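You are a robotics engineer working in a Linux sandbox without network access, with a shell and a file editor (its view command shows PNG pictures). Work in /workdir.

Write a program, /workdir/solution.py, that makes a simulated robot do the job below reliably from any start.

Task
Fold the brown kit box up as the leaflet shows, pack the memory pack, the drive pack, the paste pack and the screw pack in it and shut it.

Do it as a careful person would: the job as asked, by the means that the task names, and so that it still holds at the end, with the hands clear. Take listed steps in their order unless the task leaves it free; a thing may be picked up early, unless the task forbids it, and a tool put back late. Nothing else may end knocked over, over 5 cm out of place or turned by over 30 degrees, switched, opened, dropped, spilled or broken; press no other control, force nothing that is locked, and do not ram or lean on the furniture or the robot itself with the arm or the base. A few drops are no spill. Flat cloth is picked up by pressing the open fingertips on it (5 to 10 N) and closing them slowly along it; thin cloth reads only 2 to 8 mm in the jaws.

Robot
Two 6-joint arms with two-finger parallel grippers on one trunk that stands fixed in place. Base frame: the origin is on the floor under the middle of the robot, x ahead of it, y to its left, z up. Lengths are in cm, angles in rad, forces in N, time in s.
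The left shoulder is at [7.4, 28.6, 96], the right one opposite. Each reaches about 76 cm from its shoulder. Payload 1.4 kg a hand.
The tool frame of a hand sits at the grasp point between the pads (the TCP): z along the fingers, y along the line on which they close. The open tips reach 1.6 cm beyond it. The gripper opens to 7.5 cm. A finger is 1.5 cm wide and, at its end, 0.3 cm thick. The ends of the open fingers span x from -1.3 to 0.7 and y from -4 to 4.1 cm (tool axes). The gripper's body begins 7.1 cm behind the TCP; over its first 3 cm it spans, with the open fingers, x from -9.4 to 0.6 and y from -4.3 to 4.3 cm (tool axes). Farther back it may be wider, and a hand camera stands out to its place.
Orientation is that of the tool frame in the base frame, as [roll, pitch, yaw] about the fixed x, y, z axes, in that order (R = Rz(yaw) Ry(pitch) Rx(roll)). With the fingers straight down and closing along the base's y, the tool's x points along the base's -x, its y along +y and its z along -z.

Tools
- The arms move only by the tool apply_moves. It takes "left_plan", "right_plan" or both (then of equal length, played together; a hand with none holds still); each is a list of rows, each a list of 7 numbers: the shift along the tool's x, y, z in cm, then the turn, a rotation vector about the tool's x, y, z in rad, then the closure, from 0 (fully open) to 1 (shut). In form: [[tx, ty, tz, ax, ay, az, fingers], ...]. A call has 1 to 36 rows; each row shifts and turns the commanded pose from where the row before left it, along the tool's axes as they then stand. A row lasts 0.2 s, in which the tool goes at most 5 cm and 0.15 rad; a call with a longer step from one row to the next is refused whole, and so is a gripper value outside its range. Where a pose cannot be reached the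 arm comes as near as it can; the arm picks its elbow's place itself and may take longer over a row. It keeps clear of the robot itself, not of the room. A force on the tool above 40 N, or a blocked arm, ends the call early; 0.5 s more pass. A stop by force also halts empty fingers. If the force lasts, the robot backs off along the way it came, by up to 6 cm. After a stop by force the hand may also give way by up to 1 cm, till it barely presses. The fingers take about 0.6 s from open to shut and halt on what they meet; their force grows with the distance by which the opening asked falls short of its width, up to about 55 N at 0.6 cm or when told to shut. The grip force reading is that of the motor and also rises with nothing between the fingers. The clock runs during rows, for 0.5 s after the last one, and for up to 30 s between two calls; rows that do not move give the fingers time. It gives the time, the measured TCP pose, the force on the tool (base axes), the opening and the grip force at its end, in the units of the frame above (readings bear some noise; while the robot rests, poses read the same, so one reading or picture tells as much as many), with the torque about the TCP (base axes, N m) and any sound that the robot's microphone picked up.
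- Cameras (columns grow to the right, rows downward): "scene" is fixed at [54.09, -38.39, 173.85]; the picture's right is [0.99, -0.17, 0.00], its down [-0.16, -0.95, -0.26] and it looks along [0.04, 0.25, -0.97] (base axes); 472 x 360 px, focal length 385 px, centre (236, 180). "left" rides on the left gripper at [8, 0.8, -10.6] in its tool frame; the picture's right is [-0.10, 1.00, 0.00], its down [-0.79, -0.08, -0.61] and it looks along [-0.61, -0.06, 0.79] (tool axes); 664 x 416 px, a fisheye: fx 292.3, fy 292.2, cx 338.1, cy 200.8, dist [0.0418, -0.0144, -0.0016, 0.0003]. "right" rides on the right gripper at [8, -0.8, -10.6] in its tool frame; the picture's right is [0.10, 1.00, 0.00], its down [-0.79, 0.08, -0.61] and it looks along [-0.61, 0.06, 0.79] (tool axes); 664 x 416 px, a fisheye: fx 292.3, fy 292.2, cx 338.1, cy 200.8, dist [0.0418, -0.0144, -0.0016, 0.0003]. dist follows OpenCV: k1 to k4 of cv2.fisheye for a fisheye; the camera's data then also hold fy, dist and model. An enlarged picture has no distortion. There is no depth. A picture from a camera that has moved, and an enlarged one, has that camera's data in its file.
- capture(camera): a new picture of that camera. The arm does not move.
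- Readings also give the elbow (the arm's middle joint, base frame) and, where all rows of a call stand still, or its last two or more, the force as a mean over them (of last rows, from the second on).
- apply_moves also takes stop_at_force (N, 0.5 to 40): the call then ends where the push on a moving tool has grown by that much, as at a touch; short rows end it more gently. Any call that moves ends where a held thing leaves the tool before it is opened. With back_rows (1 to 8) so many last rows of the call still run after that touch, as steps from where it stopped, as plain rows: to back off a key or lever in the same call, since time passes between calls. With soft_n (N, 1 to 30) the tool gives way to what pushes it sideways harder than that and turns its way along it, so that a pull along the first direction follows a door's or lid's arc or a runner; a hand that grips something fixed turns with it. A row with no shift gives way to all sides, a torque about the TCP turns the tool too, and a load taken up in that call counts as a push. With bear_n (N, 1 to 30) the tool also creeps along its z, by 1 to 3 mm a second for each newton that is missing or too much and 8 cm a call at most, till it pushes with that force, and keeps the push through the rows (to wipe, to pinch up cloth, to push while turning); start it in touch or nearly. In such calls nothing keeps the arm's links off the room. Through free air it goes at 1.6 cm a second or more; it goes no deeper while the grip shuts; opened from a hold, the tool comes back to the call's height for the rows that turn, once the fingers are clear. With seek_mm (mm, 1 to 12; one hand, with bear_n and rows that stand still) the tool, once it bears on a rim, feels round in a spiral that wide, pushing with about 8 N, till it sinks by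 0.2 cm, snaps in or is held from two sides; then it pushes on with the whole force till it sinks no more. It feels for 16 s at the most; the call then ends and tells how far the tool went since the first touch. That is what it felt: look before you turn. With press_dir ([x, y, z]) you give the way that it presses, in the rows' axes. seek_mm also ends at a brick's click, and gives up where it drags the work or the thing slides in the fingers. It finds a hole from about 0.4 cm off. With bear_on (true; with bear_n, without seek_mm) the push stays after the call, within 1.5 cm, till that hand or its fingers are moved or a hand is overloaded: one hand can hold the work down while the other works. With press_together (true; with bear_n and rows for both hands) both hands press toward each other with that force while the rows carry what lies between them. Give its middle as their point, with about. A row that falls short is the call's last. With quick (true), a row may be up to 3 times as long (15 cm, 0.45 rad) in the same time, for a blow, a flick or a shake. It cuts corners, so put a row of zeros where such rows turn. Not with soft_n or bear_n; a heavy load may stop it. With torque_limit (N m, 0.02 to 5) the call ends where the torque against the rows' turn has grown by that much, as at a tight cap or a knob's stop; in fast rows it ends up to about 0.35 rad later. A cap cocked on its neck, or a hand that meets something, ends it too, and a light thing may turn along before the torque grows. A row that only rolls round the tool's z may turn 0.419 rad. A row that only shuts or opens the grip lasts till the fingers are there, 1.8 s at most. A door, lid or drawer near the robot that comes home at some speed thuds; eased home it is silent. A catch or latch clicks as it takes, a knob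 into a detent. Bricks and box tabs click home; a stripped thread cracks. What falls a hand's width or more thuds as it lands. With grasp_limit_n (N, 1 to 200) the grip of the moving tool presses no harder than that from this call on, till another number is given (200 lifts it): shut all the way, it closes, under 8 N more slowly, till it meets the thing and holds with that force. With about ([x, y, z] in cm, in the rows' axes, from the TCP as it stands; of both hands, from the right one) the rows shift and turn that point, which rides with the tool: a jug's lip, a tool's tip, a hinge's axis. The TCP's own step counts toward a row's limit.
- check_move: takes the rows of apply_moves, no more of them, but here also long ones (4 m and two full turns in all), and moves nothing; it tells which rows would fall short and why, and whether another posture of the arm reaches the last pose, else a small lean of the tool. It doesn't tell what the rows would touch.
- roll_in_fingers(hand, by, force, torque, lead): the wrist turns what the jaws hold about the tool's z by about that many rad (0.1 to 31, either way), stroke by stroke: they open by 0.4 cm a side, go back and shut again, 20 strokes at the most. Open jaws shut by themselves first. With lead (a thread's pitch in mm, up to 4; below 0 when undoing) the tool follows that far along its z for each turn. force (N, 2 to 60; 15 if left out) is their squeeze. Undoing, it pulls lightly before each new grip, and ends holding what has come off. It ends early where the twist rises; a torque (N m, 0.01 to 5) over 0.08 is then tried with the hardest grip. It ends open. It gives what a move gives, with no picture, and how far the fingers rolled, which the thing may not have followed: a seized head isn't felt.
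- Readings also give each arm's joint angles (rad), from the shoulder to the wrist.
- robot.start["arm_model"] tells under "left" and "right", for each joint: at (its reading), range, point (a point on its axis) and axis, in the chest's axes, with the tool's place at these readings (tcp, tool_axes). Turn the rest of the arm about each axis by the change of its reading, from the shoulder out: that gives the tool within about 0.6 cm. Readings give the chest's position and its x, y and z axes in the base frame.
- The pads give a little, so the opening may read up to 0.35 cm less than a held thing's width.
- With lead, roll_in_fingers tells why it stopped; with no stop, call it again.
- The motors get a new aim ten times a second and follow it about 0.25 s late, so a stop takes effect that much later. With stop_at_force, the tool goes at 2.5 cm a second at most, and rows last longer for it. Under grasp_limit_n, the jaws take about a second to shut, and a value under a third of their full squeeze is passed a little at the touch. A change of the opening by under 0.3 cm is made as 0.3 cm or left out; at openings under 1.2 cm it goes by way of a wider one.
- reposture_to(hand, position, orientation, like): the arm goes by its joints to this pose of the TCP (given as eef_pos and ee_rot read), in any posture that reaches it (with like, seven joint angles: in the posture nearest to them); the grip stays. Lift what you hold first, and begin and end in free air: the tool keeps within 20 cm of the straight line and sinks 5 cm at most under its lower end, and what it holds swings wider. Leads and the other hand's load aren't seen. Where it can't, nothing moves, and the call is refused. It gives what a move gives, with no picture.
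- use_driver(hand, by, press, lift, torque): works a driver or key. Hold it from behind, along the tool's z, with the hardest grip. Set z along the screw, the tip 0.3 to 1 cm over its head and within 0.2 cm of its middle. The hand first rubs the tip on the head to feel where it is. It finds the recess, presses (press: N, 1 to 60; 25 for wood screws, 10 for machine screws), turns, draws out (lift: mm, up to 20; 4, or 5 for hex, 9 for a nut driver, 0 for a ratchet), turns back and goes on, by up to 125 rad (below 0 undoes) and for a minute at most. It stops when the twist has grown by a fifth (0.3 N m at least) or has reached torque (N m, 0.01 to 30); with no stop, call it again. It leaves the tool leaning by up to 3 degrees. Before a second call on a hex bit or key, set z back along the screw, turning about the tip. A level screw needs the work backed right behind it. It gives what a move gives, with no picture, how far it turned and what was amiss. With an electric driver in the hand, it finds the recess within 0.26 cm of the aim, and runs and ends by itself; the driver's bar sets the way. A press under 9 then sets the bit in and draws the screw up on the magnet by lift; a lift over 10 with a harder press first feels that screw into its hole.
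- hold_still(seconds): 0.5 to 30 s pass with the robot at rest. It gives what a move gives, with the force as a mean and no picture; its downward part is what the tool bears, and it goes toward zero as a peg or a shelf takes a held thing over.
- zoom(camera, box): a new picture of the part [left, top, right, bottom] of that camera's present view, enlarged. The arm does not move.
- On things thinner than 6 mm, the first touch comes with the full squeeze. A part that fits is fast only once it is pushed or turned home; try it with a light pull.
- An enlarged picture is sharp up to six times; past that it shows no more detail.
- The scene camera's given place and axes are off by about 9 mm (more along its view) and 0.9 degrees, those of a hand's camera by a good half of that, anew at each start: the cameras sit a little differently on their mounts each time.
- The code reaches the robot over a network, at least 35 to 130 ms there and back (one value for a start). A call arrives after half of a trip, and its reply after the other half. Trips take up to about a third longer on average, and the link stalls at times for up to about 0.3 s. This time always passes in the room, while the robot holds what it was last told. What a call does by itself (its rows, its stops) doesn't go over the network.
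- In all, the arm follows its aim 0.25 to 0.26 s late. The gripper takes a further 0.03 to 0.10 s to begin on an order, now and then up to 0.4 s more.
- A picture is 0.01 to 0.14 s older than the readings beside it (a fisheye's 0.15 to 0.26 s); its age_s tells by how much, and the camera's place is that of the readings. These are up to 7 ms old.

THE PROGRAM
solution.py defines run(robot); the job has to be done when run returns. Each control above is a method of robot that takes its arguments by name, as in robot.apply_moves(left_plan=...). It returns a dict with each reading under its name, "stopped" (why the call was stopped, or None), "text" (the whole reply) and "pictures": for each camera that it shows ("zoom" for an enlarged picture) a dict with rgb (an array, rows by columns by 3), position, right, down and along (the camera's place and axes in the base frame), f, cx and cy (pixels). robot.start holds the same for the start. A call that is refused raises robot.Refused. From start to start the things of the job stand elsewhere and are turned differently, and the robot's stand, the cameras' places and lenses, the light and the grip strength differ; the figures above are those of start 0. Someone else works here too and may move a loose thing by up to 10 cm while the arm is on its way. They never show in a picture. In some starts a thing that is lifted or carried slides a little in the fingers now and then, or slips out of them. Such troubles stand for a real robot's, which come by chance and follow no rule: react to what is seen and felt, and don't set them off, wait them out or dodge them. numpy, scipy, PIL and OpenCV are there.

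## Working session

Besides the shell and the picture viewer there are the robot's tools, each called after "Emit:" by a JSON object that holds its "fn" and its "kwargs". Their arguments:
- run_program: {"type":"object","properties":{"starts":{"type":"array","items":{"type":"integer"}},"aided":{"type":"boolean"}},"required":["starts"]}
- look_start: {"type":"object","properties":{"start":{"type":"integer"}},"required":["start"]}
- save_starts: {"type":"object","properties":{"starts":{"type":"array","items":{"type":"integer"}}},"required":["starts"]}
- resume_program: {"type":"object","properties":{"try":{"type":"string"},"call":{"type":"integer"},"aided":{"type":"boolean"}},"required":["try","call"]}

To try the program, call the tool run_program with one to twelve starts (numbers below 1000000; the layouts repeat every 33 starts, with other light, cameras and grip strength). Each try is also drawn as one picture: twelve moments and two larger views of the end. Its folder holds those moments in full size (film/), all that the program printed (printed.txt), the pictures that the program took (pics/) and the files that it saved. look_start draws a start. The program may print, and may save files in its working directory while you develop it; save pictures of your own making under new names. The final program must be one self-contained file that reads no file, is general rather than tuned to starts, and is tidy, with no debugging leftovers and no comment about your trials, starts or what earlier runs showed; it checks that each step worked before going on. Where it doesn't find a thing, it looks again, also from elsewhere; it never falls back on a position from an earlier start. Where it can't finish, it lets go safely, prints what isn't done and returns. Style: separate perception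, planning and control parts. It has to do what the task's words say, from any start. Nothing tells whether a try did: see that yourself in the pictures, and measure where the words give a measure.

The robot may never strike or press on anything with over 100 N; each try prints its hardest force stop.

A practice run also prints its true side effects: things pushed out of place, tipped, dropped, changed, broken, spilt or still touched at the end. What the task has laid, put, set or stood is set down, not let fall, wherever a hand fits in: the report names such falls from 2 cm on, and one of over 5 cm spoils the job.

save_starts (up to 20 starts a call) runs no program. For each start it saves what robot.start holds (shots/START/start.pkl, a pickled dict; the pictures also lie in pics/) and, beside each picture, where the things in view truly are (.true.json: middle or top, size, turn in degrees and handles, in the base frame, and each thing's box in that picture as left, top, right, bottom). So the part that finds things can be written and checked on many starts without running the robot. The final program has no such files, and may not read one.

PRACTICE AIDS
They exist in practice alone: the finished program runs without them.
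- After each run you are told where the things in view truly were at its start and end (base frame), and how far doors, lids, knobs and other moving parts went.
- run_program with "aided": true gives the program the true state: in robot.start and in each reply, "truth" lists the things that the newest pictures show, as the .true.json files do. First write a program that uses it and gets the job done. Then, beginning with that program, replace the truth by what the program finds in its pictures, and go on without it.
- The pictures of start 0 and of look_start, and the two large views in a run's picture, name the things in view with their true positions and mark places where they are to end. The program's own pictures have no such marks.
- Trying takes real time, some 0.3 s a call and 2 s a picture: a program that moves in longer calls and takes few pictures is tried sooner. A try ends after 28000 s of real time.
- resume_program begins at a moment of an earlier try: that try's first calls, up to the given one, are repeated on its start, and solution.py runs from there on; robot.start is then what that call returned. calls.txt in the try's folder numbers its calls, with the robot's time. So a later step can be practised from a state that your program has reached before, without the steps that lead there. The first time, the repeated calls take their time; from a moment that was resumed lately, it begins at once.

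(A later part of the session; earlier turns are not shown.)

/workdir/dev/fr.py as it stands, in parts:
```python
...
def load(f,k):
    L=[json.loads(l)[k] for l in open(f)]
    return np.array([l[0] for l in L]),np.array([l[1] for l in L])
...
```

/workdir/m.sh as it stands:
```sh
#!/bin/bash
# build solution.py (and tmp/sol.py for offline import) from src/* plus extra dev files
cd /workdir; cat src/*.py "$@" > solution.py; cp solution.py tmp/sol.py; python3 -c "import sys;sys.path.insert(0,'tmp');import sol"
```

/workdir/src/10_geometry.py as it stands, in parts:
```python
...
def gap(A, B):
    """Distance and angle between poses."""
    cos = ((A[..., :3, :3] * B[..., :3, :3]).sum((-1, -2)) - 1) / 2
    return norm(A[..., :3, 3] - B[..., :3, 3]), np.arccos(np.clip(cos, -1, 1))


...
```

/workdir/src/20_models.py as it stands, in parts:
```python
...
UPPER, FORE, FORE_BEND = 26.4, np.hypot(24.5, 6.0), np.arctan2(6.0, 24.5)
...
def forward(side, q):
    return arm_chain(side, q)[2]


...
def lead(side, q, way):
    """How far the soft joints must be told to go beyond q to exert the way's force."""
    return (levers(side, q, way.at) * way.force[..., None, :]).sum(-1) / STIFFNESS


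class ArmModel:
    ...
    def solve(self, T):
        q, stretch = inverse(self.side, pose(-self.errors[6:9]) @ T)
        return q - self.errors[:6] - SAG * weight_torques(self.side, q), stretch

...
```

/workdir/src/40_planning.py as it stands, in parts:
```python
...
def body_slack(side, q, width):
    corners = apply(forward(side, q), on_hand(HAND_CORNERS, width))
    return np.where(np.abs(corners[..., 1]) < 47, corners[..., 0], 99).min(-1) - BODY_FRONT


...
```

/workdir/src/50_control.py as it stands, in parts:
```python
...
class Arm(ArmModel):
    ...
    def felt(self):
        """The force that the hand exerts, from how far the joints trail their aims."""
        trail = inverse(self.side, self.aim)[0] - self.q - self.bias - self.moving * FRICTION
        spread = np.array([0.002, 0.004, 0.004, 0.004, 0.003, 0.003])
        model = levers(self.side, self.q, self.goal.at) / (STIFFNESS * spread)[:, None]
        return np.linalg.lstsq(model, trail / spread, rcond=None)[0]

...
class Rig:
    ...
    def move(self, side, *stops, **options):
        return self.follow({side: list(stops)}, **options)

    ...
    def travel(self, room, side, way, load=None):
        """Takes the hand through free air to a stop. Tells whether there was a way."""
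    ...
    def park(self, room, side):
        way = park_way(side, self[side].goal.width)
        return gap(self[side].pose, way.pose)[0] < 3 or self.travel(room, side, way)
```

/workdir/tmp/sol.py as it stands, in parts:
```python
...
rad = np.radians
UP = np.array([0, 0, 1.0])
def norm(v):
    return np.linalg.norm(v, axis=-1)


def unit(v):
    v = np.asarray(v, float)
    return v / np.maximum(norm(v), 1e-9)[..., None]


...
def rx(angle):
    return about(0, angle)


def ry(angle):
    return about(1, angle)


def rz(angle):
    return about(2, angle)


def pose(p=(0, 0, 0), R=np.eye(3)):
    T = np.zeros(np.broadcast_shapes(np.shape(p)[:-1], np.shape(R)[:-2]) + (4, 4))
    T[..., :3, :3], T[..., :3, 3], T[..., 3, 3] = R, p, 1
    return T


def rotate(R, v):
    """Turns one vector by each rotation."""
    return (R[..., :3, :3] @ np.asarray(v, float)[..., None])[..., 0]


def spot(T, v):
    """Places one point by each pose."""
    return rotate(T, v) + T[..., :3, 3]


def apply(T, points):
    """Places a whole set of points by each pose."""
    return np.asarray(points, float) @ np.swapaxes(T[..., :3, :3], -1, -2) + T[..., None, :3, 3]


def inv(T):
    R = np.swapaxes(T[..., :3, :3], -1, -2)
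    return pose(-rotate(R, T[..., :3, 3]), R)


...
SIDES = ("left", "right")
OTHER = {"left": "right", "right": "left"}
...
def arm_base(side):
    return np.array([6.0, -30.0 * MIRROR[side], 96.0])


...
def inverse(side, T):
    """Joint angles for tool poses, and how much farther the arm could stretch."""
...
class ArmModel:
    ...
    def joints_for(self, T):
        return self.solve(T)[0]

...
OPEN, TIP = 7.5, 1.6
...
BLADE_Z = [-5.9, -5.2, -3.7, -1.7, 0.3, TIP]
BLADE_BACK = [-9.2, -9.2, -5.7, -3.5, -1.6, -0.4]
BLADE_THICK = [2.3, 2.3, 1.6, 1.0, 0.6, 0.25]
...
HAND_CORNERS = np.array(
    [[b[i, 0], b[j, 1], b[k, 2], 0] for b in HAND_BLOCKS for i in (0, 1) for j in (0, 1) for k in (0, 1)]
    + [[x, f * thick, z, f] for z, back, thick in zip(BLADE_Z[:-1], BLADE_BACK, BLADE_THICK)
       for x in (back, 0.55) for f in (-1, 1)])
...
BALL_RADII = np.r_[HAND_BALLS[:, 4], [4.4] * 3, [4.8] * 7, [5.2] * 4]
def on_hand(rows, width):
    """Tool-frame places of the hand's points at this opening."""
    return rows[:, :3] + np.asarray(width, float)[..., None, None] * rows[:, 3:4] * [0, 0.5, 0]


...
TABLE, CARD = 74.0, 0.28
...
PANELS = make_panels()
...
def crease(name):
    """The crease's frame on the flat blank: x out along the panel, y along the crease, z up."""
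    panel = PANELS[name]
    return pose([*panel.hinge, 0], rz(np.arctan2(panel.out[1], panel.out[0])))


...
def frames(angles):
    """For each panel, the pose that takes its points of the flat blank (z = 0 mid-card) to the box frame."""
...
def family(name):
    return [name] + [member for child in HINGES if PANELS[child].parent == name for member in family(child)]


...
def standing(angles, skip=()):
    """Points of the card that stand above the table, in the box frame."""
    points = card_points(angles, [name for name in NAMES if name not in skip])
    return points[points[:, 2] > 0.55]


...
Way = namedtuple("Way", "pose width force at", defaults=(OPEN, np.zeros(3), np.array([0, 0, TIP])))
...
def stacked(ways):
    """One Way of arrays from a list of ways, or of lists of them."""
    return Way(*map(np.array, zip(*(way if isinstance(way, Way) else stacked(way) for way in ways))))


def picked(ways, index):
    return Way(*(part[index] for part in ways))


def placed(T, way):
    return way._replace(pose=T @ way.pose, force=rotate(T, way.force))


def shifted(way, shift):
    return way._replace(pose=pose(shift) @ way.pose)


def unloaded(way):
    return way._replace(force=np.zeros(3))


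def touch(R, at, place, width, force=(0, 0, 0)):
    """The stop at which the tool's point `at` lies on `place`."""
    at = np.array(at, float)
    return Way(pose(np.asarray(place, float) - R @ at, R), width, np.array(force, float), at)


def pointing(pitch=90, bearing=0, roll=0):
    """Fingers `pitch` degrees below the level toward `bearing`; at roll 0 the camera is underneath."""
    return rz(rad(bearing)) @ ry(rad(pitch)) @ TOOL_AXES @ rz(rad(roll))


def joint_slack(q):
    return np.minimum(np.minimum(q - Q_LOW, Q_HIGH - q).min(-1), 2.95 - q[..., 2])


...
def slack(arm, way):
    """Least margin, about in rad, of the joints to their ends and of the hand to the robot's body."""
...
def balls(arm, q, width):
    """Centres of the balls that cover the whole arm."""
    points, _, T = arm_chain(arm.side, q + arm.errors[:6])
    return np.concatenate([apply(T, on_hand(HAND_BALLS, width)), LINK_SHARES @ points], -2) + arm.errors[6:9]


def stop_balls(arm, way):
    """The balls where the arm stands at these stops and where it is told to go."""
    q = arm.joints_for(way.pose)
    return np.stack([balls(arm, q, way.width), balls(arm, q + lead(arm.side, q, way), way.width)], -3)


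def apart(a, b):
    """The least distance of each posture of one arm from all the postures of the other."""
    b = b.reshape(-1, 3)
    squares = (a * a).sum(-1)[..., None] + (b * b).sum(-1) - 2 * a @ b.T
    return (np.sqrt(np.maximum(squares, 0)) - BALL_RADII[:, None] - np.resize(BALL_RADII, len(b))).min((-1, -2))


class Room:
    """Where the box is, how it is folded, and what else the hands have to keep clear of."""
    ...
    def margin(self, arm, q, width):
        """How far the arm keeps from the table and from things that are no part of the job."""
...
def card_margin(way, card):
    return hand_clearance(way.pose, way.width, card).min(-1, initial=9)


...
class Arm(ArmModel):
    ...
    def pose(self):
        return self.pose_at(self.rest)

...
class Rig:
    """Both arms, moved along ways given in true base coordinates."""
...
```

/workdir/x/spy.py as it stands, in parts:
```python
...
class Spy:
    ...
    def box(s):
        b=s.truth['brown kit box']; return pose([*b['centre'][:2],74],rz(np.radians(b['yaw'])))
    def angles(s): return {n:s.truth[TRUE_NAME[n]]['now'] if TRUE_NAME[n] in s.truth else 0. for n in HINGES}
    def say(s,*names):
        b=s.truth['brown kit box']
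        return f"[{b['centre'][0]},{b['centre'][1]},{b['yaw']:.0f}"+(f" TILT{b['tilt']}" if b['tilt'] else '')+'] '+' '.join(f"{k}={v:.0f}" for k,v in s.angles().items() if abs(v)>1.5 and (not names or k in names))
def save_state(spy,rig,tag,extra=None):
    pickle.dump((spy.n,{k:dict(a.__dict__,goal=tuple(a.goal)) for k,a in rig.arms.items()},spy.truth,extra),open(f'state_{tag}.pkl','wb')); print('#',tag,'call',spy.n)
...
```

```bash
cd /workdir; cat > src/45_strokes.py <<'EOF'


# ======================================================================== planning: strokes on the box

Stroke = namedtuple("Stroke", "cost parts")
Stroke.__doc__ = "One way to do a step: named lists of stops in the box frame, in their order."
Plan = namedtuple("Plan", "cost side parts hold")

CREASE_MOMENT = 0.85
LENGTH = {"side": 4.78, "wing": 3.89, "flap": 3.9, "front": 10.15}
SPAN = {"side": 11.7, "wing": 10.0, "flap": 16.4, "front": 18.3}
PLACES = {"side": (0, -2, 2, -4, 4), "wing": (0,), "flap": (0, -3, 3, -5.5, 5.5), "front": (0, -1.8, 1.8)}
TILTS = (0, -10, 10, -20, 20, -30, 30)
FINGER_EDGES = np.array([[x, s * np.interp(z, BLADE_Z, BLADE_THICK), z] for z in np.arange(TIP, -2.5, -0.2)
                         for x in (0.45, np.interp(z, BLADE_Z, BLADE_BACK)) for s in (-1, 1)])


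def kind(name):
    return name.rstrip("LR")


def overfold(rest):
    """How far a crease has to be bent to spring back to this angle."""
    return float(np.interp(rest, [0, 7, 25, 46, 92, 99], [10, 25, 53, 83, 163, 180]))


def astride(frame, face, tilt):
    """Makes stops for jaws that close along the frame's x; they lean in toward -x, and tilt along its y."""
    def stop(x, z, lean=0.0, push=(0, 0), width=OPEN, finger=1, out=0.0):
        R = ry(-rad(lean)) @ rx(rad(tilt)) @ np.array([[0, face, 0], [face, 0, 0], [0, 0, -1.0]])
        at = [-0.4 * np.sign(R[2, 0]) * (tilt != 0), finger * face * (width / 2 + out), TIP]
        return placed(frame, touch(R, at, [x, 0, z], width, [push[0], 0, push[1]]))

    return stop


def jaw_frames(name, places):
    for along, face, tilt in itertools.product(places, (1, -1), TILTS):
        yield abs(along) * 0.05 + (tilt / 30) ** 2, astride(crease(name) @ pose([0, along, 0]), face, tilt)


def fold_strokes(name, rest, goal):
    """A pad takes the flap's edge along by friction, then comes again under the edge and sweeps it over."""
    L = LENGTH[kind(name)]
    moment = CREASE_MOMENT * SPAN[kind(name)]
    need = moment / L
    hard = max(6.5, 2.2 * need)
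    radius = max(0.7 * L, L - 2)
    for cost, stop in jaw_frames(name, PLACES[kind(name)]):
        def hover(z):
            return float(np.clip(np.degrees((z - CARD - 0.3) / OPEN), -4.5, 12 if L > OPEN else 90))

        def arc(angle, below, lean, force):
            a = rad(angle)
            push = -force * np.cos(a) - need * np.sin(a), need * np.cos(a) - force * np.sin(a)
            return stop(L * np.cos(a), L * np.sin(a) - below, lean, push)

        parts, start = {}, rest
        if rest < 3.5:
            top = 22 if L > OPEN else 30
            parts["near"] = [stop(L + 1, 1.3, -4.5), stop(L + 0.9, 0.3, -4.5), stop(L + 0.9, 0, -4.5, (0, -4))]
            parts["load"] = [stop(L - 0.3, 0, -4.5, (-hard, -3))]
            parts["prise"] = [stop(L, 0, -4.5, (-hard, 0))] + [
                arc(a, 0, hover(L * np.sin(rad(a))), hard) for a in np.linspace(top / 3, top, 3)]
            parts["slip"] = [arc(top, 0, hover(L * np.sin(rad(top))), 0), stop(L + 1, L * np.sin(rad(top)) - 0.3, 0)]
            start = 7
        x, high = L * np.cos(rad(start)), L * np.sin(rad(start))
        low = max(0, high - 1.3)
        lean = min(0, hover(low))
        parts["behind"] = [stop(x + 1, high + 1.3, lean), stop(x + 0.9, low + 0.3, lean),
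                           stop(x + 0.9, low, lean, (0, -3 * (low == 0)))]
        parts["lift"] = [stop(x - 0.2, low, lean, (-np.interp(start, [10, 40], [hard, need]), -2 * (low == 0)))] + [
            arc(a, high - low, min(0, hover(L * np.sin(rad(a)) - high + low)), np.interp(a, [15, 60], [hard - 1, 1.5]))
            for a in (15, 25, 40, 55) if a > start + 3]
        over = np.linspace(max(75, start + 10), goal, max(2, int((goal - 55) / 20)))
        parts["over"] = [stop(radius * np.cos(a) + CARD / 2 * np.sin(a), CARD / 2 * (1 - np.cos(a)) + radius * np.sin(a),
                              -2 * (a > 2.5), moment / radius * np.array([-np.sin(a), min(0, np.cos(a))]))
                         for a in rad(over)]
        if goal > 120:
            parts["away"] = [stop(-0.6 * radius, radius), stop(0.9, radius + 0.6), stop(1.5, L + 1.5)]
        else:
            parts["away"] = [stop(0.45 * L, 0.7 * L), stop(0.8 * L + 0.5, 0.7 * L), stop(0.8 * L + 0.5, 0.85 * L + 1.5)]
        yield Stroke(cost, parts)


def ear_strokes(name, angles, goal):
    """The shut fingers swing an ear round its upright crease."""
    F = frames({**angles, name: 0})[PANELS[name].parent] @ crease(name)
    down = F[:3, 1] * -np.sign(F[2, 1])
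    rest = angles[name]
    for pitch, bearing, yaw in [(90, 0, y) for y in range(0, 360, 20)] + list(
            itertools.product((75, 60), range(0, 360, 45), range(0, 360, 45))):
        R = pointing(pitch, bearing, yaw)
        edges = (FINGER_EDGES - [0, 0, TIP]) @ R.T
        sunk = FINGER_EDGES[edges @ down > -1.7]

        def stop(angle, off=0.0, force=0.0, lift=0.0):
            swung = F @ pose(R=ry(-rad(angle)))
            ahead = swung[:3, 2]
            at = sunk[np.argmax(sunk @ R.T @ ahead)]
            place = spot(swung, [3.3, 0, -CARD / 2 - off]) - down * (0.4 + lift - (R @ (at - [0, 0, TIP])) @ down)
            return touch(R, at, place, 0, force * ahead)

        sweep = np.linspace(rest, goal, int((goal - rest) / 22) + 2)
        back = np.linspace(goal, max(80, rest), 4)
        yield Stroke(((90 - pitch) / 30) ** 2, {
            "near": [stop(rest, 0.9, lift=3), stop(rest, 0.9)],
            "over": [stop(a, force=1.1) for a in sweep],
            "away": [stop(a) for a in back[1:]] + [stop(back[-1], 0.5), stop(back[-1], 0.5, lift=3)]})


def tuck_strokes(angles):
    """One finger pushes the inner wall up, over and down, while the other comes to back the front wall."""
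    r0 = rad(angles["front"])
    bent = rad(angles["top"] + angles["inner"])
    for cost, stop in jaw_frames("front", (0, -1, 1)):
        def push(front, over, off=0.0, force=0.0, width=6.0, lean=-15):
            a = front + over
            x, z = 5.0 * np.cos(front) + 3.4 * np.cos(a), 0.14 + 5.0 * np.sin(front) + 3.4 * np.sin(a)
            off += 0.14 + 0.3 * np.sin(over / 2)
            return stop(x + off * np.sin(a), z - off * np.cos(a), lean, force * np.array([-np.sin(a), np.cos(a)]),
                        width, -1, 0.25)

        def squeeze(x, z, lean, force):
            return stop(x, z, lean, force, (0.1 - x) / np.cos(rad(lean)), -1)

        edge = 5 * np.cos(r0) + 5.5 * np.cos(r0 + bent), 5 * np.sin(r0) + 5.5 * np.sin(r0 + bent)
        first = stop(edge[0] + 1.3, edge[1] - 1.8, -15, width=6.0, finger=-1, out=0.25)
        up = rad(90)
        yield Stroke(cost, {
            "near": [shifted(first, 3.5 * UP), first],
            "over": [push(a, bent, force=2) for a in rad(np.array([70, 90])) if a > r0 + 0.2]
            + [push(up, a, force=4) for a in rad(np.array([25, 50, 70])) if a > bent]
            + [squeeze(-4.1, 5.2, -15, (0, -4))],
            "down": [squeeze(-3.9, 4.2, -12, (0, -4)), squeeze(-3.2, 3.1, -6, (0, -3)), squeeze(-2.2, 2.3, 0, (0, -1.5)),
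                     squeeze(-1.3, 1.9, 0, (0, 0))],
            "away": [stop(-0.4, 1.9, width=3.0, finger=0), stop(-0.4, 6.5, width=3.0, finger=0)]})


def raise_strokes(angles):
    """A pad on the standing flap takes the lid and the back wall up."""
    for cost, stop in jaw_frames("back", (0, -3, 3, -5.5, 5.5)):
        def arc(angle, off=0.0, force=0.0):
            corner = spot(inv(crease("back")) @ frames({**angles, "back": angle})["flap"], [0, 22.24 + 0.7, -0.14 - off])
            a = rad(angle)
            push = -force * np.cos(a) - force / 4 * np.sin(a), force / 4 * np.cos(a) - force * np.sin(a)
            return stop(corner[0], corner[2], -3, push)

        rest = angles["back"]
        yield Stroke(cost, {
            "near": [shifted(arc(rest, 1), 4.5 * UP), arc(rest, 1)],
            "over": [arc(rest, 0, 4)] + [arc(a, 0, 4) for a in np.linspace(rest, 88, 7)[1:]],
            "away": [arc(a, 0, 2.5) for a in (75, 60, 48)] + [arc(46, 1.5), shifted(arc(46, 1.5), 4 * UP)]})


def shut_strokes(angles):
    """A finger behind the lid pushes it up and over, and down onto the box."""
    for cost, stop in jaw_frames("back", (0, -3, 3, -5.5, 5.5)):
        def behind(back, lid, r=8.5, off=0.0, force=0.0, width=OPEN):
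            p = spot(inv(crease("back")) @ frames({"back": back, "lid": lid})["lid"], [0, 10.95 + r, -0.14 - off])
            a = rad(back + lid)
            return stop(p[0], p[2], 0, force * np.array([-np.sin(a), min(0, np.cos(a))]), width)

        rest, bent = angles["back"], angles["lid"]
        edge = behind(rest, bent, 11.4)
        first = shifted(edge, [0, 1.2, -2.0])
        yield Stroke(cost, {
            "near": [shifted(first, 4 * UP), first],
            "over": [behind(a, bent, force=1.3) for a in (75, 90) if a > rest + 15]
            + [behind(90, a, force=1.8) for a in (15, 30, 45) if a > bent + 5],
            "down": [behind(back, lid, force=2) for back, lid in ((86, 62), (82, 75), (80, 83), (82, 88), (88, 90))],
            "home": [behind(90, 90, force=8)],
            "away": [behind(90, 90, off=0.5), behind(90, 90, off=5)]})


HOLD_SPOTS = ([("floor", (u, v)) for u in (-6, -3, 0, 3, 6) for v in (-3, 0, 3.5)]
              + [(name, (u, v)) for name, v in (("back", 8.5), ("lid", 13), ("lid", 17), ("front", -8.5), ("inner", -14))
                 for u in (-6, -3, 0, 3, 6)])
HOLD_TURNS = [(90, 0, roll) for roll in range(-90, 91, 30)] + list(
    itertools.product((75, 62, 50), (0, -30, 30, -60, 60), (0, -50, 50, -90, 90))) + [(40, 0, -90), (40, 0, 90)]


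def fingertip(R):
    """The corner of the shut fingers' end that comes down first."""
    return np.array([0.4, 0.25, TIP]) * [-np.tanh(8 * R[2, 0]), -np.tanh(8 * R[2, 1]), 1]


class Step:
    """A step's strokes, with the places where the other hand could hold the blank down meanwhile."""

    def __init__(self, room, strokes, moving, swing, holds=None):
        self.room = room
        still = standing(room.angles, skip=moving)
        self.strokes, keys = [], []
        for stroke in sorted(strokes, key=lambda s: s.cost):
            ways = stacked([way for part in stroke.parts.values() for way in part])
            lowest = apply(ways.pose, on_hand(HAND_CORNERS, ways.width))[..., 2].min()
            if lowest > 0.3 and card_margin(ways, still).min() > 0.25:
                self.strokes.append(stroke)
                keys.append(ways)
        self.ways = stacked(keys) if keys else None
        self.card = np.vstack([standing({**room.angles, **change}) for change in [{}, *swing]])
        level = frames(room.angles)
        self.holds = holds if holds is not None else [
            (spot(level[name], [*at, CARD / 2]), -UP) for name, at in HOLD_SPOTS
            if name not in moving and spot(level[name], [*at, 0])[2] < 0.5]

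    def presses(self, ways):
        """How hard each hold has to press to keep the blank from sliding or turning."""
        points, forces = spot(ways.pose, ways.at)[:, :2], ways.force[:, :2]
        places = np.array([place[:2] for place, _ in self.holds])
        arms = points - places[:, None]
        twist = arms[..., 0] * forces[:, 1] - arms[..., 1] * forces[:, 0]
        return np.maximum(8, np.hypot(norm(forces), twist / 10).max(1) / 0.55)

    def plan(self, rig, box, tries=4):
        """The best way to do the step with the box at this pose, or None."""
        if self.ways is None:
            return None
        ways, options = placed(box, self.ways), []
        for side in SIDES:
            q, stretch = inverse(side, ways.pose)
            rough = np.flatnonzero(np.minimum(joint_slack(q) + 0.05, stretch).min(1) > 0)
            if len(rough):
                least = slack(rig[side], picked(ways, rough)).min(1)
                options += [(self.strokes[i].cost + 6 * max(0, 0.25 - s), side, i) for i, s in zip(rough, least) if s > 0.07]
        for cost, side, i in sorted(options):
            arm, own = rig[side], picked(ways, i)
            if self.room.margin(arm, arm.joints_for(own.pose), own.width).min() < 0.6:
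                continue
            hold = None
            if self.holds:
                hold = self.plan_hold(rig[OTHER[side]], box, stop_balls(arm, own), self.presses(picked(self.ways, i)))
            if hold or not self.holds:
                parts = {name: [placed(box, way) for way in part] for name, part in self.strokes[i].parts.items()}
                return Plan(cost + (hold[0] if hold else 0), side, parts, hold and hold[1])
            tries -= 1
            if not tries:
                break
        return None

    def plan_hold(self, arm, box, rival, presses):
        places = apply(box, [place for place, _ in self.holds])
        toward = places - arm_base(arm.side)
        turns = np.array([pointing(*angles) for angles in HOLD_TURNS])
        R = (rz(np.arctan2(toward[:, 1], toward[:, 0]))[:, None] @ turns).reshape(-1, 3, 3)
        which, at = np.repeat(np.arange(len(places)), len(turns)), np.tile([fingertip(T) for T in turns], (len(places), 1))
        force = rotate(box, np.array([way for _, way in self.holds])) * presses[:, None]
        ways = Way(pose(places[which] - rotate(R, at), R), np.zeros(len(R)), force[which], at)
        q, stretch = inverse(arm.side, ways.pose)
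        cost = presses[which] / 10 + 1 + R[:, 2, 2] + 4 * np.maximum(0, 0.3 - joint_slack(q))
        order = [i for i in np.argsort(cost) if stretch[i] > 0.3 and joint_slack(q[i]) > 0.05 and presses[which[i]] < 22]
        card, rival = apply(box, self.card), rival.reshape(-1, len(BALL_RADII), 3)
        for batch in np.array_split(np.array(order, int), len(order) // 60 + 1):
            for coarse in (rival[::8], rival):
                if len(batch):
                    batch = batch[apart(balls(arm, q[batch] - arm.errors[:6], np.zeros(len(batch))), coarse) > 1]
            if len(batch):
                batch = batch[slack(arm, picked(ways, batch)) > 0.07]
            for i in batch:
                way = picked(ways, i)
                if (card_margin(way, card) > 0.8 and apart(stop_balls(arm, way), rival).min() > 1
                        and self.room.margin(arm, arm.joints_for(way.pose), 0.0) > 1):
                    return cost[i], [shifted(unloaded(way), -2 * unit(way.force)), unloaded(way), way]
        return None


def fold_step(room, name, goal):
    strokes = fold_strokes(name, room.angles[name], goal)
    return Step(room, strokes, family(name), [{name: a} for a in np.linspace(20, goal, 4)])


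def ear_step(room, name, goal):
    return Step(room, ear_strokes(name, room.angles, goal), [name], [{name: a} for a in (45, 90, 130, goal)])


def tuck_step(room):
    swing = [{"front": 90, "top": a / 2, "inner": a / 2} for a in (0, 45, 90, 135)]
    return Step(room, tuck_strokes(room.angles), family("front"), swing)


def raise_step(room):
    return Step(room, raise_strokes(room.angles), family("back"), [{"back": a} for a in (45, 90)])


def shut_step(room):
    return Step(room, shut_strokes(room.angles), family("back"), [{"back": 90, "lid": a} for a in (0, 45, 70, 90)], [])
EOF
cat > x/feas.py <<'EOF'
import sys,time,pickle; sys.path.insert(0,'/workdir/tmp')
from sol import *
class R: start=pickle.load(open('/workdir/shots/9/start.pkl','rb'))
rig=Rig(R); room=Room()
def steps(room):
    A=room.angles
    for n in ('sideL','sideR'):
        yield n,fold_step(room,n,158); A[n]=88
    for n in ('earL','earR','heelL','heelR'):
        yield n,ear_step(room,n,150); A[n]=85
    yield 'front',fold_step(room,'front',88); A['front']=46
    yield 'tuck',tuck_step(room); A.update(front=90,top=90,inner=90,earL=90,earR=90)
    for n in ('wingL','wingR','flap'):
        yield n,fold_step(room,n,175); A[n]=96
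    yield 'raise',raise_step(room); A['back']=46
    yield 'shut',shut_step(room)
if __name__=='__main__':
    poses=[(39,11,-34),(40,5,-35),(36,5,-60),(40,10,-60),(34,5,-90),(36,15,-90),(42,8,-10),(38,2,-10),(45,12,-45)]
    print(' '*12,*[f'{str(p):>14}' for p in poses])
    for n,s in steps(room):
        t=time.time(); out=[s.plan(rig,pose([x,y,74],rz(rad(a)))) for x,y,a in poses]
        print(f'{n:6}{len(s.strokes):4}  ',*[f'{p.side[0]} {p.cost:4.1f}'.rjust(14) if p else '-'.rjust(14) for p in out],f'{time.time()-t:.1f}s')
EOF
./m.sh x/spy.py; python3 x/feas.py
```

```text
              (39, 11, -34)   (40, 5, -35)   (36, 5, -60)  (40, 10, -60)   (34, 5, -90)  (36, 15, -90)   (42, 8, -10)   (38, 2, -10)  (45, 12, -45)
sideL   70                -              -         l  2.2         l  2.6              -              -              -         r  2.2              - 11.6s
sideR   70                -              -              -         r  2.6         r  2.2              -              -              -              - 5.2s
earL   121           l  0.9         l  0.9         r  1.1         l  1.8         l  0.8         l  0.8         l  0.9         l  0.9         l  0.9 0.8s
earR   123           l  0.9         r  0.8         r  0.8         l  0.8         l  1.0              -         r  1.1         r  0.8         l  1.2 1.3s
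heelL  124           l  0.8         l  0.8         l  0.8         l  0.8         l  0.8         l  0.8         l  0.8         l  0.8         l  0.8 0.5s
heelR  120           l  1.1         l  1.1         r  1.1         l  1.1         r  0.8         l  0.8         l  1.1         l  0.9         l  1.6 0.4s
front   26                -              -              -              -              -              -         r  2.3         r  1.4              - 1.9s
tuck    24           r  0.9         r  0.8              -              -              -              -         r  0.9         r  0.8              - 0.4s
wingL   13                -              -              -              -              -              -              -              -              - 6.6s
wingR   13                -              -              -              -              -              -              -              -              - 0.0s
flap    48                -              -              -              -              -              -              -         l  1.7              - 3.5s
raise   70                -              -              -              -         l  2.2         l  1.8              -              -              - 7.8s
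shut    70           l  0.0         l  0.1         l  0.3         l  0.4         l  0.7         l  0.3         l  0.1         l  0.1         l  0.4 0.1s
```

```bash
cd /workdir; cat > x/why.py <<'EOF'
from feas import *
def slack_parts(arm,way):
    q,stretch=arm.solve(way.pose); told=q+lead(arm.side,q,way)
    give=norm(spot(forward(arm.side,told),way.at)-spot(forward(arm.side,q),way.at))
    return np.array([.15*stretch,joint_slack(q),joint_slack(told),.3*(told[...,2]-FORE_BEND),.08+.1*body_slack(arm.side,q,way.width),.08+.1*body_slack(arm.side,told,way.width),.08+.3*(5-give)])
def why(s,box):
    ways=placed(box,s.ways)
    for side in SIDES:
        P=slack_parts(rig[side],ways); least=P.min((0,2)); order=np.argsort(-least)
        i=order[0]; print(' ',side,'ok',(least>.07).sum(),'best',P[:,i].min(1),'at',P[:,i].min(0).argmin())
        if least[i]>.07 and s.holds:
            own=picked(ways,i); pr=s.presses(picked(s.ways,i)); arm=rig[OTHER[side]]; rival=stop_balls(rig[side],own).reshape(-1,len(BALL_RADII),3)
            places=apply(box,[p for p,_ in s.holds]); toward=places-arm_base(arm.side); turns=np.array([pointing(*a) for a in HOLD_TURNS])
            Rr=(rz(np.arctan2(toward[:,1],toward[:,0]))[:,None]@turns).reshape(-1,3,3); which=np.repeat(np.arange(len(places)),len(turns)); at=np.tile([fingertip(T) for T in turns],(len(places),1))
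            W=Way(pose(places[which]-rotate(Rr,at),Rr),np.zeros(len(Rr)),-UP*pr[which,None],at); P=slack_parts(arm,W); ok=np.flatnonzero(P[:6].min(0)>.07)
            d=apart(balls(arm,arm.joints_for(W.pose[ok]),W.width[ok]),rival[::2]); c=card_margin(picked(W,ok),apply(box,s.card))
            print('   holds reach',len(ok),'give ok',(P[6,ok]>.07).sum(),'press ok',(pr[which[ok]]<22).sum(),'apart',(d>1).sum(),(d>0).sum(),(d>-1).sum(),'card',(c>.8).sum(),'apart&card',((d>1)&(c>.8)).sum(),'+press',((d>1)&(c>.8)&(pr[which[ok]]<22)).sum(),'+give',((d>1)&(c>.8)&(pr[which[ok]]<22)&(P[6,ok]>.07)).sum(),'minP',pr.min().round())
if __name__=='__main__':
  for n,s in steps(room):
    if n[:3] in('ear','hee','shu'): continue
    for x,y,a in [(39,11,-34),(38,8,-60)]: print(n,x,y,a); why(s,pose([x,y,74],rz(rad(a))))
EOF
cd x; python3 why.py
```

```text
sideL 39 11 -34
  left ok 6 best [1.75 0.49 0.48 0.41 1.17 1.17 0.2 ] at 3
   holds reach 1447 give ok 0 press ok 1272 apart 753 853 974 card 992 apart&card 615 +press 451 +give 0 minP 12.0
  right ok 1 best [0.56 0.55 0.55 0.23 0.24 0.23 0.1 ] at 3
   holds reach 2520 give ok 444 press ok 1818 apart 281 360 461 card 1815 apart&card 271 +press 9 +give 0 minP 12.0
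sideL 38 8 -60
  left ok 14 best [1.34 0.35 0.33 0.36 1.06 1.06 0.32] at 3
   holds reach 1583 give ok 101 press ok 1440 apart 212 284 423 card 1128 apart&card 202 +press 201 +give 17 minP 12.0
  right ok 0 best [-0.13  0.19  0.14 -0.    0.26  0.26 -0.2 ] at 3
sideR 39 11 -34
  left ok 0 best [-0.03 -0.04 -0.04 -0.    1.14  1.04 -0.04] at 10
  right ok 0 best [ 0.22  0.47  0.47  0.14  1.49  1.42 -0.05] at 3
sideR 38 8 -60
  left ok 0 best [-0.11 -0.08 -0.09 -0.    1.43  1.38 -0.04] at 0
  right ok 16 best [1.19 0.72 0.72 0.33 0.88 0.84 0.32] at 7
   holds reach 2324 give ok 420 press ok 1632 apart 342 436 564 card 1384 apart&card 290 +press 14 +give 1 minP 12.0
front 39 11 -34
  left ok 8 best [1.48 0.51 0.51 0.38 0.41 0.4  0.32] at 3
   holds reach 1014 give ok 2 press ok 1014 apart 0 0 0 card 91 apart&card 0 +press 0 +give 0 minP 12.0
  right ok 0 best [ 0.24  0.21  0.25  0.15  0.57  0.56 -0.16] at 4
front 38 8 -60
  left ok 8 best [1.26 0.51 0.51 0.34 0.35 0.35 0.48] at 19
   holds reach 1289 give ok 37 press ok 1289 apart 0 0 3 card 191 apart&card 0 +press 0 +give 0 minP 12.0
  right ok 0 best [0.39 0.23 0.27 0.19 0.05 0.04 0.04] at 2
tuck 39 11 -34
  left ok 2 best [0.68 0.28 0.28 0.25 0.16 0.16 1.08] at 0
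   holds reach 1025 give ok 347 press ok 1025 apart 0 0 1 card 5 apart&card 0 +press 0 +give 0 minP 8.0
  right ok 14 best [0.81 0.36 0.36 0.28 0.29 0.29 0.74] at 13
   holds reach 2072 give ok 1712 press ok 2072 apart 770 854 974 card 795 apart&card 654 +press 654 +give 560 minP 8.0
tuck 38 8 -60
  left ok 0 best [ 1.18  0.34  0.34  0.33 -0.27 -0.27  1.15] at 0
  right ok 0 best [ 1.66  0.47  0.47  0.4  -0.23 -0.23  0.7 ] at 0
wingL 39 11 -34
  left ok 3 best [0.82 0.31 0.3  0.28 1.91 1.91 0.26] at 7
   holds reach 934 give ok 0 press ok 379 apart 888 897 927 card 285 apart&card 278 +press 111 +give 0 minP 13.0
  right ok 0 best [-0.7  -1.08 -1.09 -0.01  1.13  1.06 -0.5 ] at 20
wingL 38 8 -60
  left ok 1 best [0.44 0.37 0.37 0.2  2.26 2.25 0.15] at 5
   holds reach 1189 give ok 0 press ok 626 apart 723 847 965 card 411 apart&card 191 +press 64 +give 0 minP 13.0
  right ok 0 best [-0.87 -0.77 -0.77 -0.01  1.53  1.51 -0.61] at 0
wingR 39 11 -34
  left ok 0 best [-0.37  0.03 -0.09 -0.    2.83  2.74 -0.28] at 0
  right ok 0 best [-0.96 -0.98 -0.98 -0.01  2.1   1.95 -0.56] at 23
wingR 38 8 -60
  left ok 0 best [-0.37 -0.18 -0.18 -0.    2.79  2.68 -0.44] at 7
  right ok 0 best [-0.63  0.2   0.19 -0.01  2.16  2.06 -0.23] at 24
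flap 39 11 -34
  left ok 0 best [ 0.09 -0.03 -0.03  0.09  2.19  2.15  0.02] at 4
  right ok 0 best [-3.61  0.09 -0.06 -0.    1.3   1.26 -0.38] at 0
flap 38 8 -60
  left ok 0 best [-0.35  0.04 -0.08 -0.    2.8   2.66 -0.45] at 3
  right ok 0 best [-2.74  0.19  0.04 -0.01  2.14  1.69 -0.52] at 0
raise 39 11 -34
  left ok 17 best [2.58 0.8  0.78 0.5  0.61 0.5  0.55] at 8
   holds reach 856 give ok 222 press ok 856 apart 369 436 514 card 25 apart&card 4 +press 4 +give 1 minP 8.0
  right ok 0 best [-2.98 -0.16 -0.19 -0.    1.13  1.15  0.68] at 0
raise 38 8 -60
  left ok 12 best [1.5  0.64 0.64 0.38 1.22 1.08 0.4 ] at 0
   holds reach 978 give ok 371 press ok 978 apart 490 567 642 card 21 apart&card 5 +press 5 +give 1 minP 8.0
  right ok 0 best [-2.07 -0.09 -0.14 -0.    2.01  1.94  0.64] at 0
```

```bash
cd /workdir
cat > x/t1.py <<'EOF'
def run(robot):
    spy=Spy(robot); rig=Rig(spy); room=Room()
    t,A,truth,extra=pickle.load(open('/workdir/runs/027_start9/state_placed.pkl','rb'))
    for k,d in A.items(): rig[k].__dict__.update(d,goal=Way(*d['goal']))
    spy.truth=truth; spy.n=12; room.box=spy.box()
    for k in SIDES: rig.park(room,k)
    spy.capture(camera='scene'); save_state(spy,rig,'parked')
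    p=spot(room.box,[5,0,CARD]); d=p-arm_base('right'); R=pointing(52,np.degrees(np.arctan2(d[1],d[0])),0)
    W=lambda P:touch(R,fingertip(R),p,0,[0,0,-P])
    rig.travel(room,'right',shifted(W(0),2*UP)); rig.move('right',W(0)); a=rig['right']
    for P in (6,9,12,14,16,18,20,23,26):
        ok=rig.move('right',W(P)); print(P,'give',gap(a.aim,forward('right',a.q)),'miss',a.miss,'felt',a.felt(),spy.last['right_ft_force'])
        if not ok: break
    rig.move('right',W(0),shifted(W(0),1*UP)); room.box=spy.box(); p=spot(room.box,[5,0,CARD]); rig.move('right',shifted(W(0),1*UP),W(0),W(9))
    stop=astride(room.box@crease('sideL'),1,0); L=4.78; b=rig['left']
    rig.travel(room,'left',stop(L+1,1.3,-4.5)); rig.move('left',stop(L+.9,.3,-4.5),stop(L+.9,0,-4.5,(0,-4)),step=.5)
    rig.move('left',stop(L-.2,0,-4.5,(-4.5,-2)),stop(L-.2,0,-4.5,(-4,0)),step=.5); print(b.miss,b.felt(),spy.say())
    for a_ in (6,12,18,24,30,36,42):
        z=L*np.sin(rad(a_)); c,s=np.cos(rad(a_)),np.sin(rad(a_))
        rig.move('left',stop(L*c-.2,z,np.degrees((z-.58)/7.5),(-4*c-2*s,2*c-4*s)),step=.5); print(a_,b.miss,room.box[:3,:3].T@b.felt(),spy.say())
        if spy.angles()['sideL']<a_/2: break
    rig.move('left',stop(L+1,3,0)); room.box=spy.box(); stop=astride(room.box@crease('sideL'),1,0); print(spy.say())
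    rig.move('left',stop(L+.9,0,-4.5,(0,-1)),step=.6)
    for N in (3,4,5,6,7,8,9):
        rig.move('left',stop(L-.2,0.05,-4.5,(-N,0)),step=.5); print(N,room.box[:3,:3].T@b.felt(),room.box[:3,:3].T@a.felt(),spy.say())
EOF
./m.sh x/spy.py x/t1.py
```

```text
(no output)
```

Emit:
{"fn": "resume_program", "kwargs": {"try": "027_start9", "call": 12, "aided": true}}

```text
start 9: the program ran to its end; ended at 51 s after 26 calls; force stops 0; side effects: kit box is still touched; kit box left side is still touched; picture: runs/032_start9/film.png
truly, at the start (base frame, cm): brown kit box middle [45.8, 12.2, 74.1], turned -29.0 degrees; memory pack middle [63.8, -6.5, 75.2], turned -46.0 degrees; brown kit box inside top [45.9, 12.3, 74.3], turned -29.0 degrees; drive pack middle [68.8, -1.6, 75.2], turned -46.0 degrees; paste pack middle [58.7, -11.3, 75.3], turned -46.0 degrees; screw pack middle [53.8, -15.9, 75.3], turned -46.0 degrees; brown kit box left front ear middle [31.5, 10.2, 74.1], turned to -0.0 degrees (shut 90.0, open 0.0); brown kit box left side middle [35.8, 17.8, 74.1], turned to 0.0 degrees (shut 90.0, open 0.0); brown kit box front wall middle [41.7, 4.7, 74.1], turned to -0.0 degrees (shut 90.0, open 0.0); brown kit box wall top middle [40.3, 2.3, 74.1], turned to -0.0 degrees (shut 90.0, open 0.0); brown kit box inner wall middle [39.0, -0.1, 74.1], turned to -0.0 degrees (shut 90.0, open 0.0); brown kit box left back ear middle [39.9, 25.2, 74.1], turned to 0.0 degrees (shut 90.0, open 0.0); brown kit box back wall middle [50.0, 19.7, 74.1], turned to -0.0 degrees (shut 90.0, open 0.0); brown kit box right front ear middle [51.7, -1.1, 74.1], turned to -0.0 degrees (shut 90.0, open 0.0); brown kit box left lid wing middle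 [45.0, 32.0, 74.1], turned to 0.0 degrees (shut 90.0, open 0.0); brown kit box right side middle [55.9, 6.5, 74.1], turned to 0.0 degrees (shut 90.0, open 0.0)
truly, at the end (base frame, cm): brown kit box middle [39.4, 10.9, 74.1], turned -34.0 degrees; memory pack middle [63.8, -6.5, 75.2], turned -46.0 degrees; brown kit box inside top [39.5, 11.0, 74.3], turned -34.0 degrees; drive pack middle [68.8, -1.6, 75.2], turned -46.0 degrees; paste pack middle [58.7, -11.3, 75.3], turned -46.0 degrees; screw pack middle [53.8, -15.9, 75.3], turned -46.0 degrees; brown kit box left side middle [29.8, 17.4, 74.2], turned to 0.7 degrees (shut 90.0, open 0.0); brown kit box right side middle [48.9, 4.4, 74.2], turned to 0.0 degrees (shut 90.0, open 0.0); brown kit box left back ear middle [34.7, 24.4, 74.2], turned to 0.0 degrees (shut 90.0, open 0.0); brown kit box front wall middle [34.6, 3.8, 74.2], turned to 0.0 degrees (shut 90.0, open 0.0); brown kit box left front ear middle [24.9, 10.2, 74.2], turned to 0.0 degrees (shut 90.0, open 0.0); brown kit box back wall middle [44.2, 18.0, 74.1], turned to 0.0 degrees (shut 90.0, open 0.0); brown kit box right front ear middle [44.0, -2.8, 74.2], turned to 0.0 degrees (shut 90.0, open 0.0); brown kit box wall top middle [33.0, 1.5, 74.2], turned to 0.0 degrees (shut 90.0, open 0.0); brown kit box right back ear middle [53.7, 11.4, 74.2], turned to 0.0 degrees (shut 90.0, open 0.0); brown kit box inner wall middle [31.5, -0.7, 74.2], turned to 0.0 degrees (shut 90.0, open 0.0)
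truly, parts that move: brown kit box left front ear turns from 90 (shut) to 0 (open) degrees: -0 at the start, -0 to -0 on the way, 0 at the end; brown kit box left side turns from 90 (shut) to 0 (open) degrees: 0 at the start, 0 to 2.8 on the way, 0.7 at the end; brown kit box front wall turns from 90 (shut) to 0 (open) degrees: -0 at the start, -0 to -0 on the way, 0 at the end; brown kit box wall top turns from 90 (shut) to 0 (open) degrees: -0 at the start, -0 to -0 on the way, 0 at the end; brown kit box inner wall turns from 90 (shut) to 0 (open) degrees: -0 at the start, -0 to -0 on the way, 0 at the end; brown kit box left back ear turns from 90 (shut) to 0 (open) degrees: 0 at the start, 0 to 0 on the way, 0 at the end; brown kit box back wall turns from 90 (shut) to 0 (open) degrees: -0 at the start, -0 to -0 on the way, 0 at the end; brown kit box right front ear turns from 90 (shut) to 0 (open) degrees: -0 at the start, -0 to -0 on the way, 0 at the end
# parked call 14
6 give (np.float64(4.886487356362396), np.float64(0.13280360916461809)) miss [-0.39  0.08 -0.21] felt [ 0.34 -0.35 -5.69] [-3.3, -0.6, 8.2]
9 give (np.float64(7.07854740703867), np.float64(0.19682978349138988)) miss [-0.51  0.01 -0.36] felt [ 0.35 -0.41 -8.44] [-1.6, -0.7, 10.5]
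12 give (np.float64(9.352848430388832), np.float64(0.26417688831386027)) miss [-0.64  0.04 -0.43] felt [  0.35  -0.51 -11.29] [-1.0, 0.4, 13.6]
14 give (np.float64(10.84142984819706), np.float64(0.30727913626444664)) miss [-0.72  0.01 -0.46] felt [  0.53  -0.38 -13.49] [-3.1, -1.1, 15.1]
16 give (np.float64(12.213514700171512), np.float64(0.34925116596497824)) miss [-0.77 -0.05 -0.63] felt [  0.3   -0.62 -14.9 ] [-2.9, 0.6, 17.4]
  !! 33.2 ['stopped in row 1 (right hand): the arm was blocked (hand on something outside); the commanded pose is now the measured one']
18 give (np.float64(0.09963625302538759), np.float64(0.004621298910616009)) miss [0. 0. 0.] felt [-1.52 -1.14  2.62] [0.6, 1.2, 0.3]
[ 0.42  0.07 -0.01] [ 2.87 -2.66 -1.14] [39.2,11.0,-34] 
6 [ 0.44  0.07 -0.29] [ 3.68 -0.21  3.61] [39.2,11.0,-34] sideL=3
[39.2,11.0,-34] 
3 [ 3.17 -0.39 -0.36] [ 0.01  0.01 -8.76] [39.3,11.0,-34] 
4 [ 4.15 -0.34 -0.36] [ 0.01  0.01 -8.76] [39.3,11.0,-34] 
5 [ 5.13 -0.4  -0.59] [ 0.01  0.01 -8.76] [39.3,11.0,-34] 
6 [ 6.09 -0.34 -0.26] [ 0.01  0.01 -8.76] [39.3,11.0,-34] 
7 [ 6.97 -0.33 -0.46] [ 0.01  0.01 -8.76] [39.3,10.9,-34] 
8 [ 7.96 -0.29 -0.4 ] [ 0.01  0.01 -8.76] [39.3,10.9,-34] 
9 [ 8.77 -0.27 -0.08] [-0.12  0.04 -8.77] [39.4,10.9,-34]
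```

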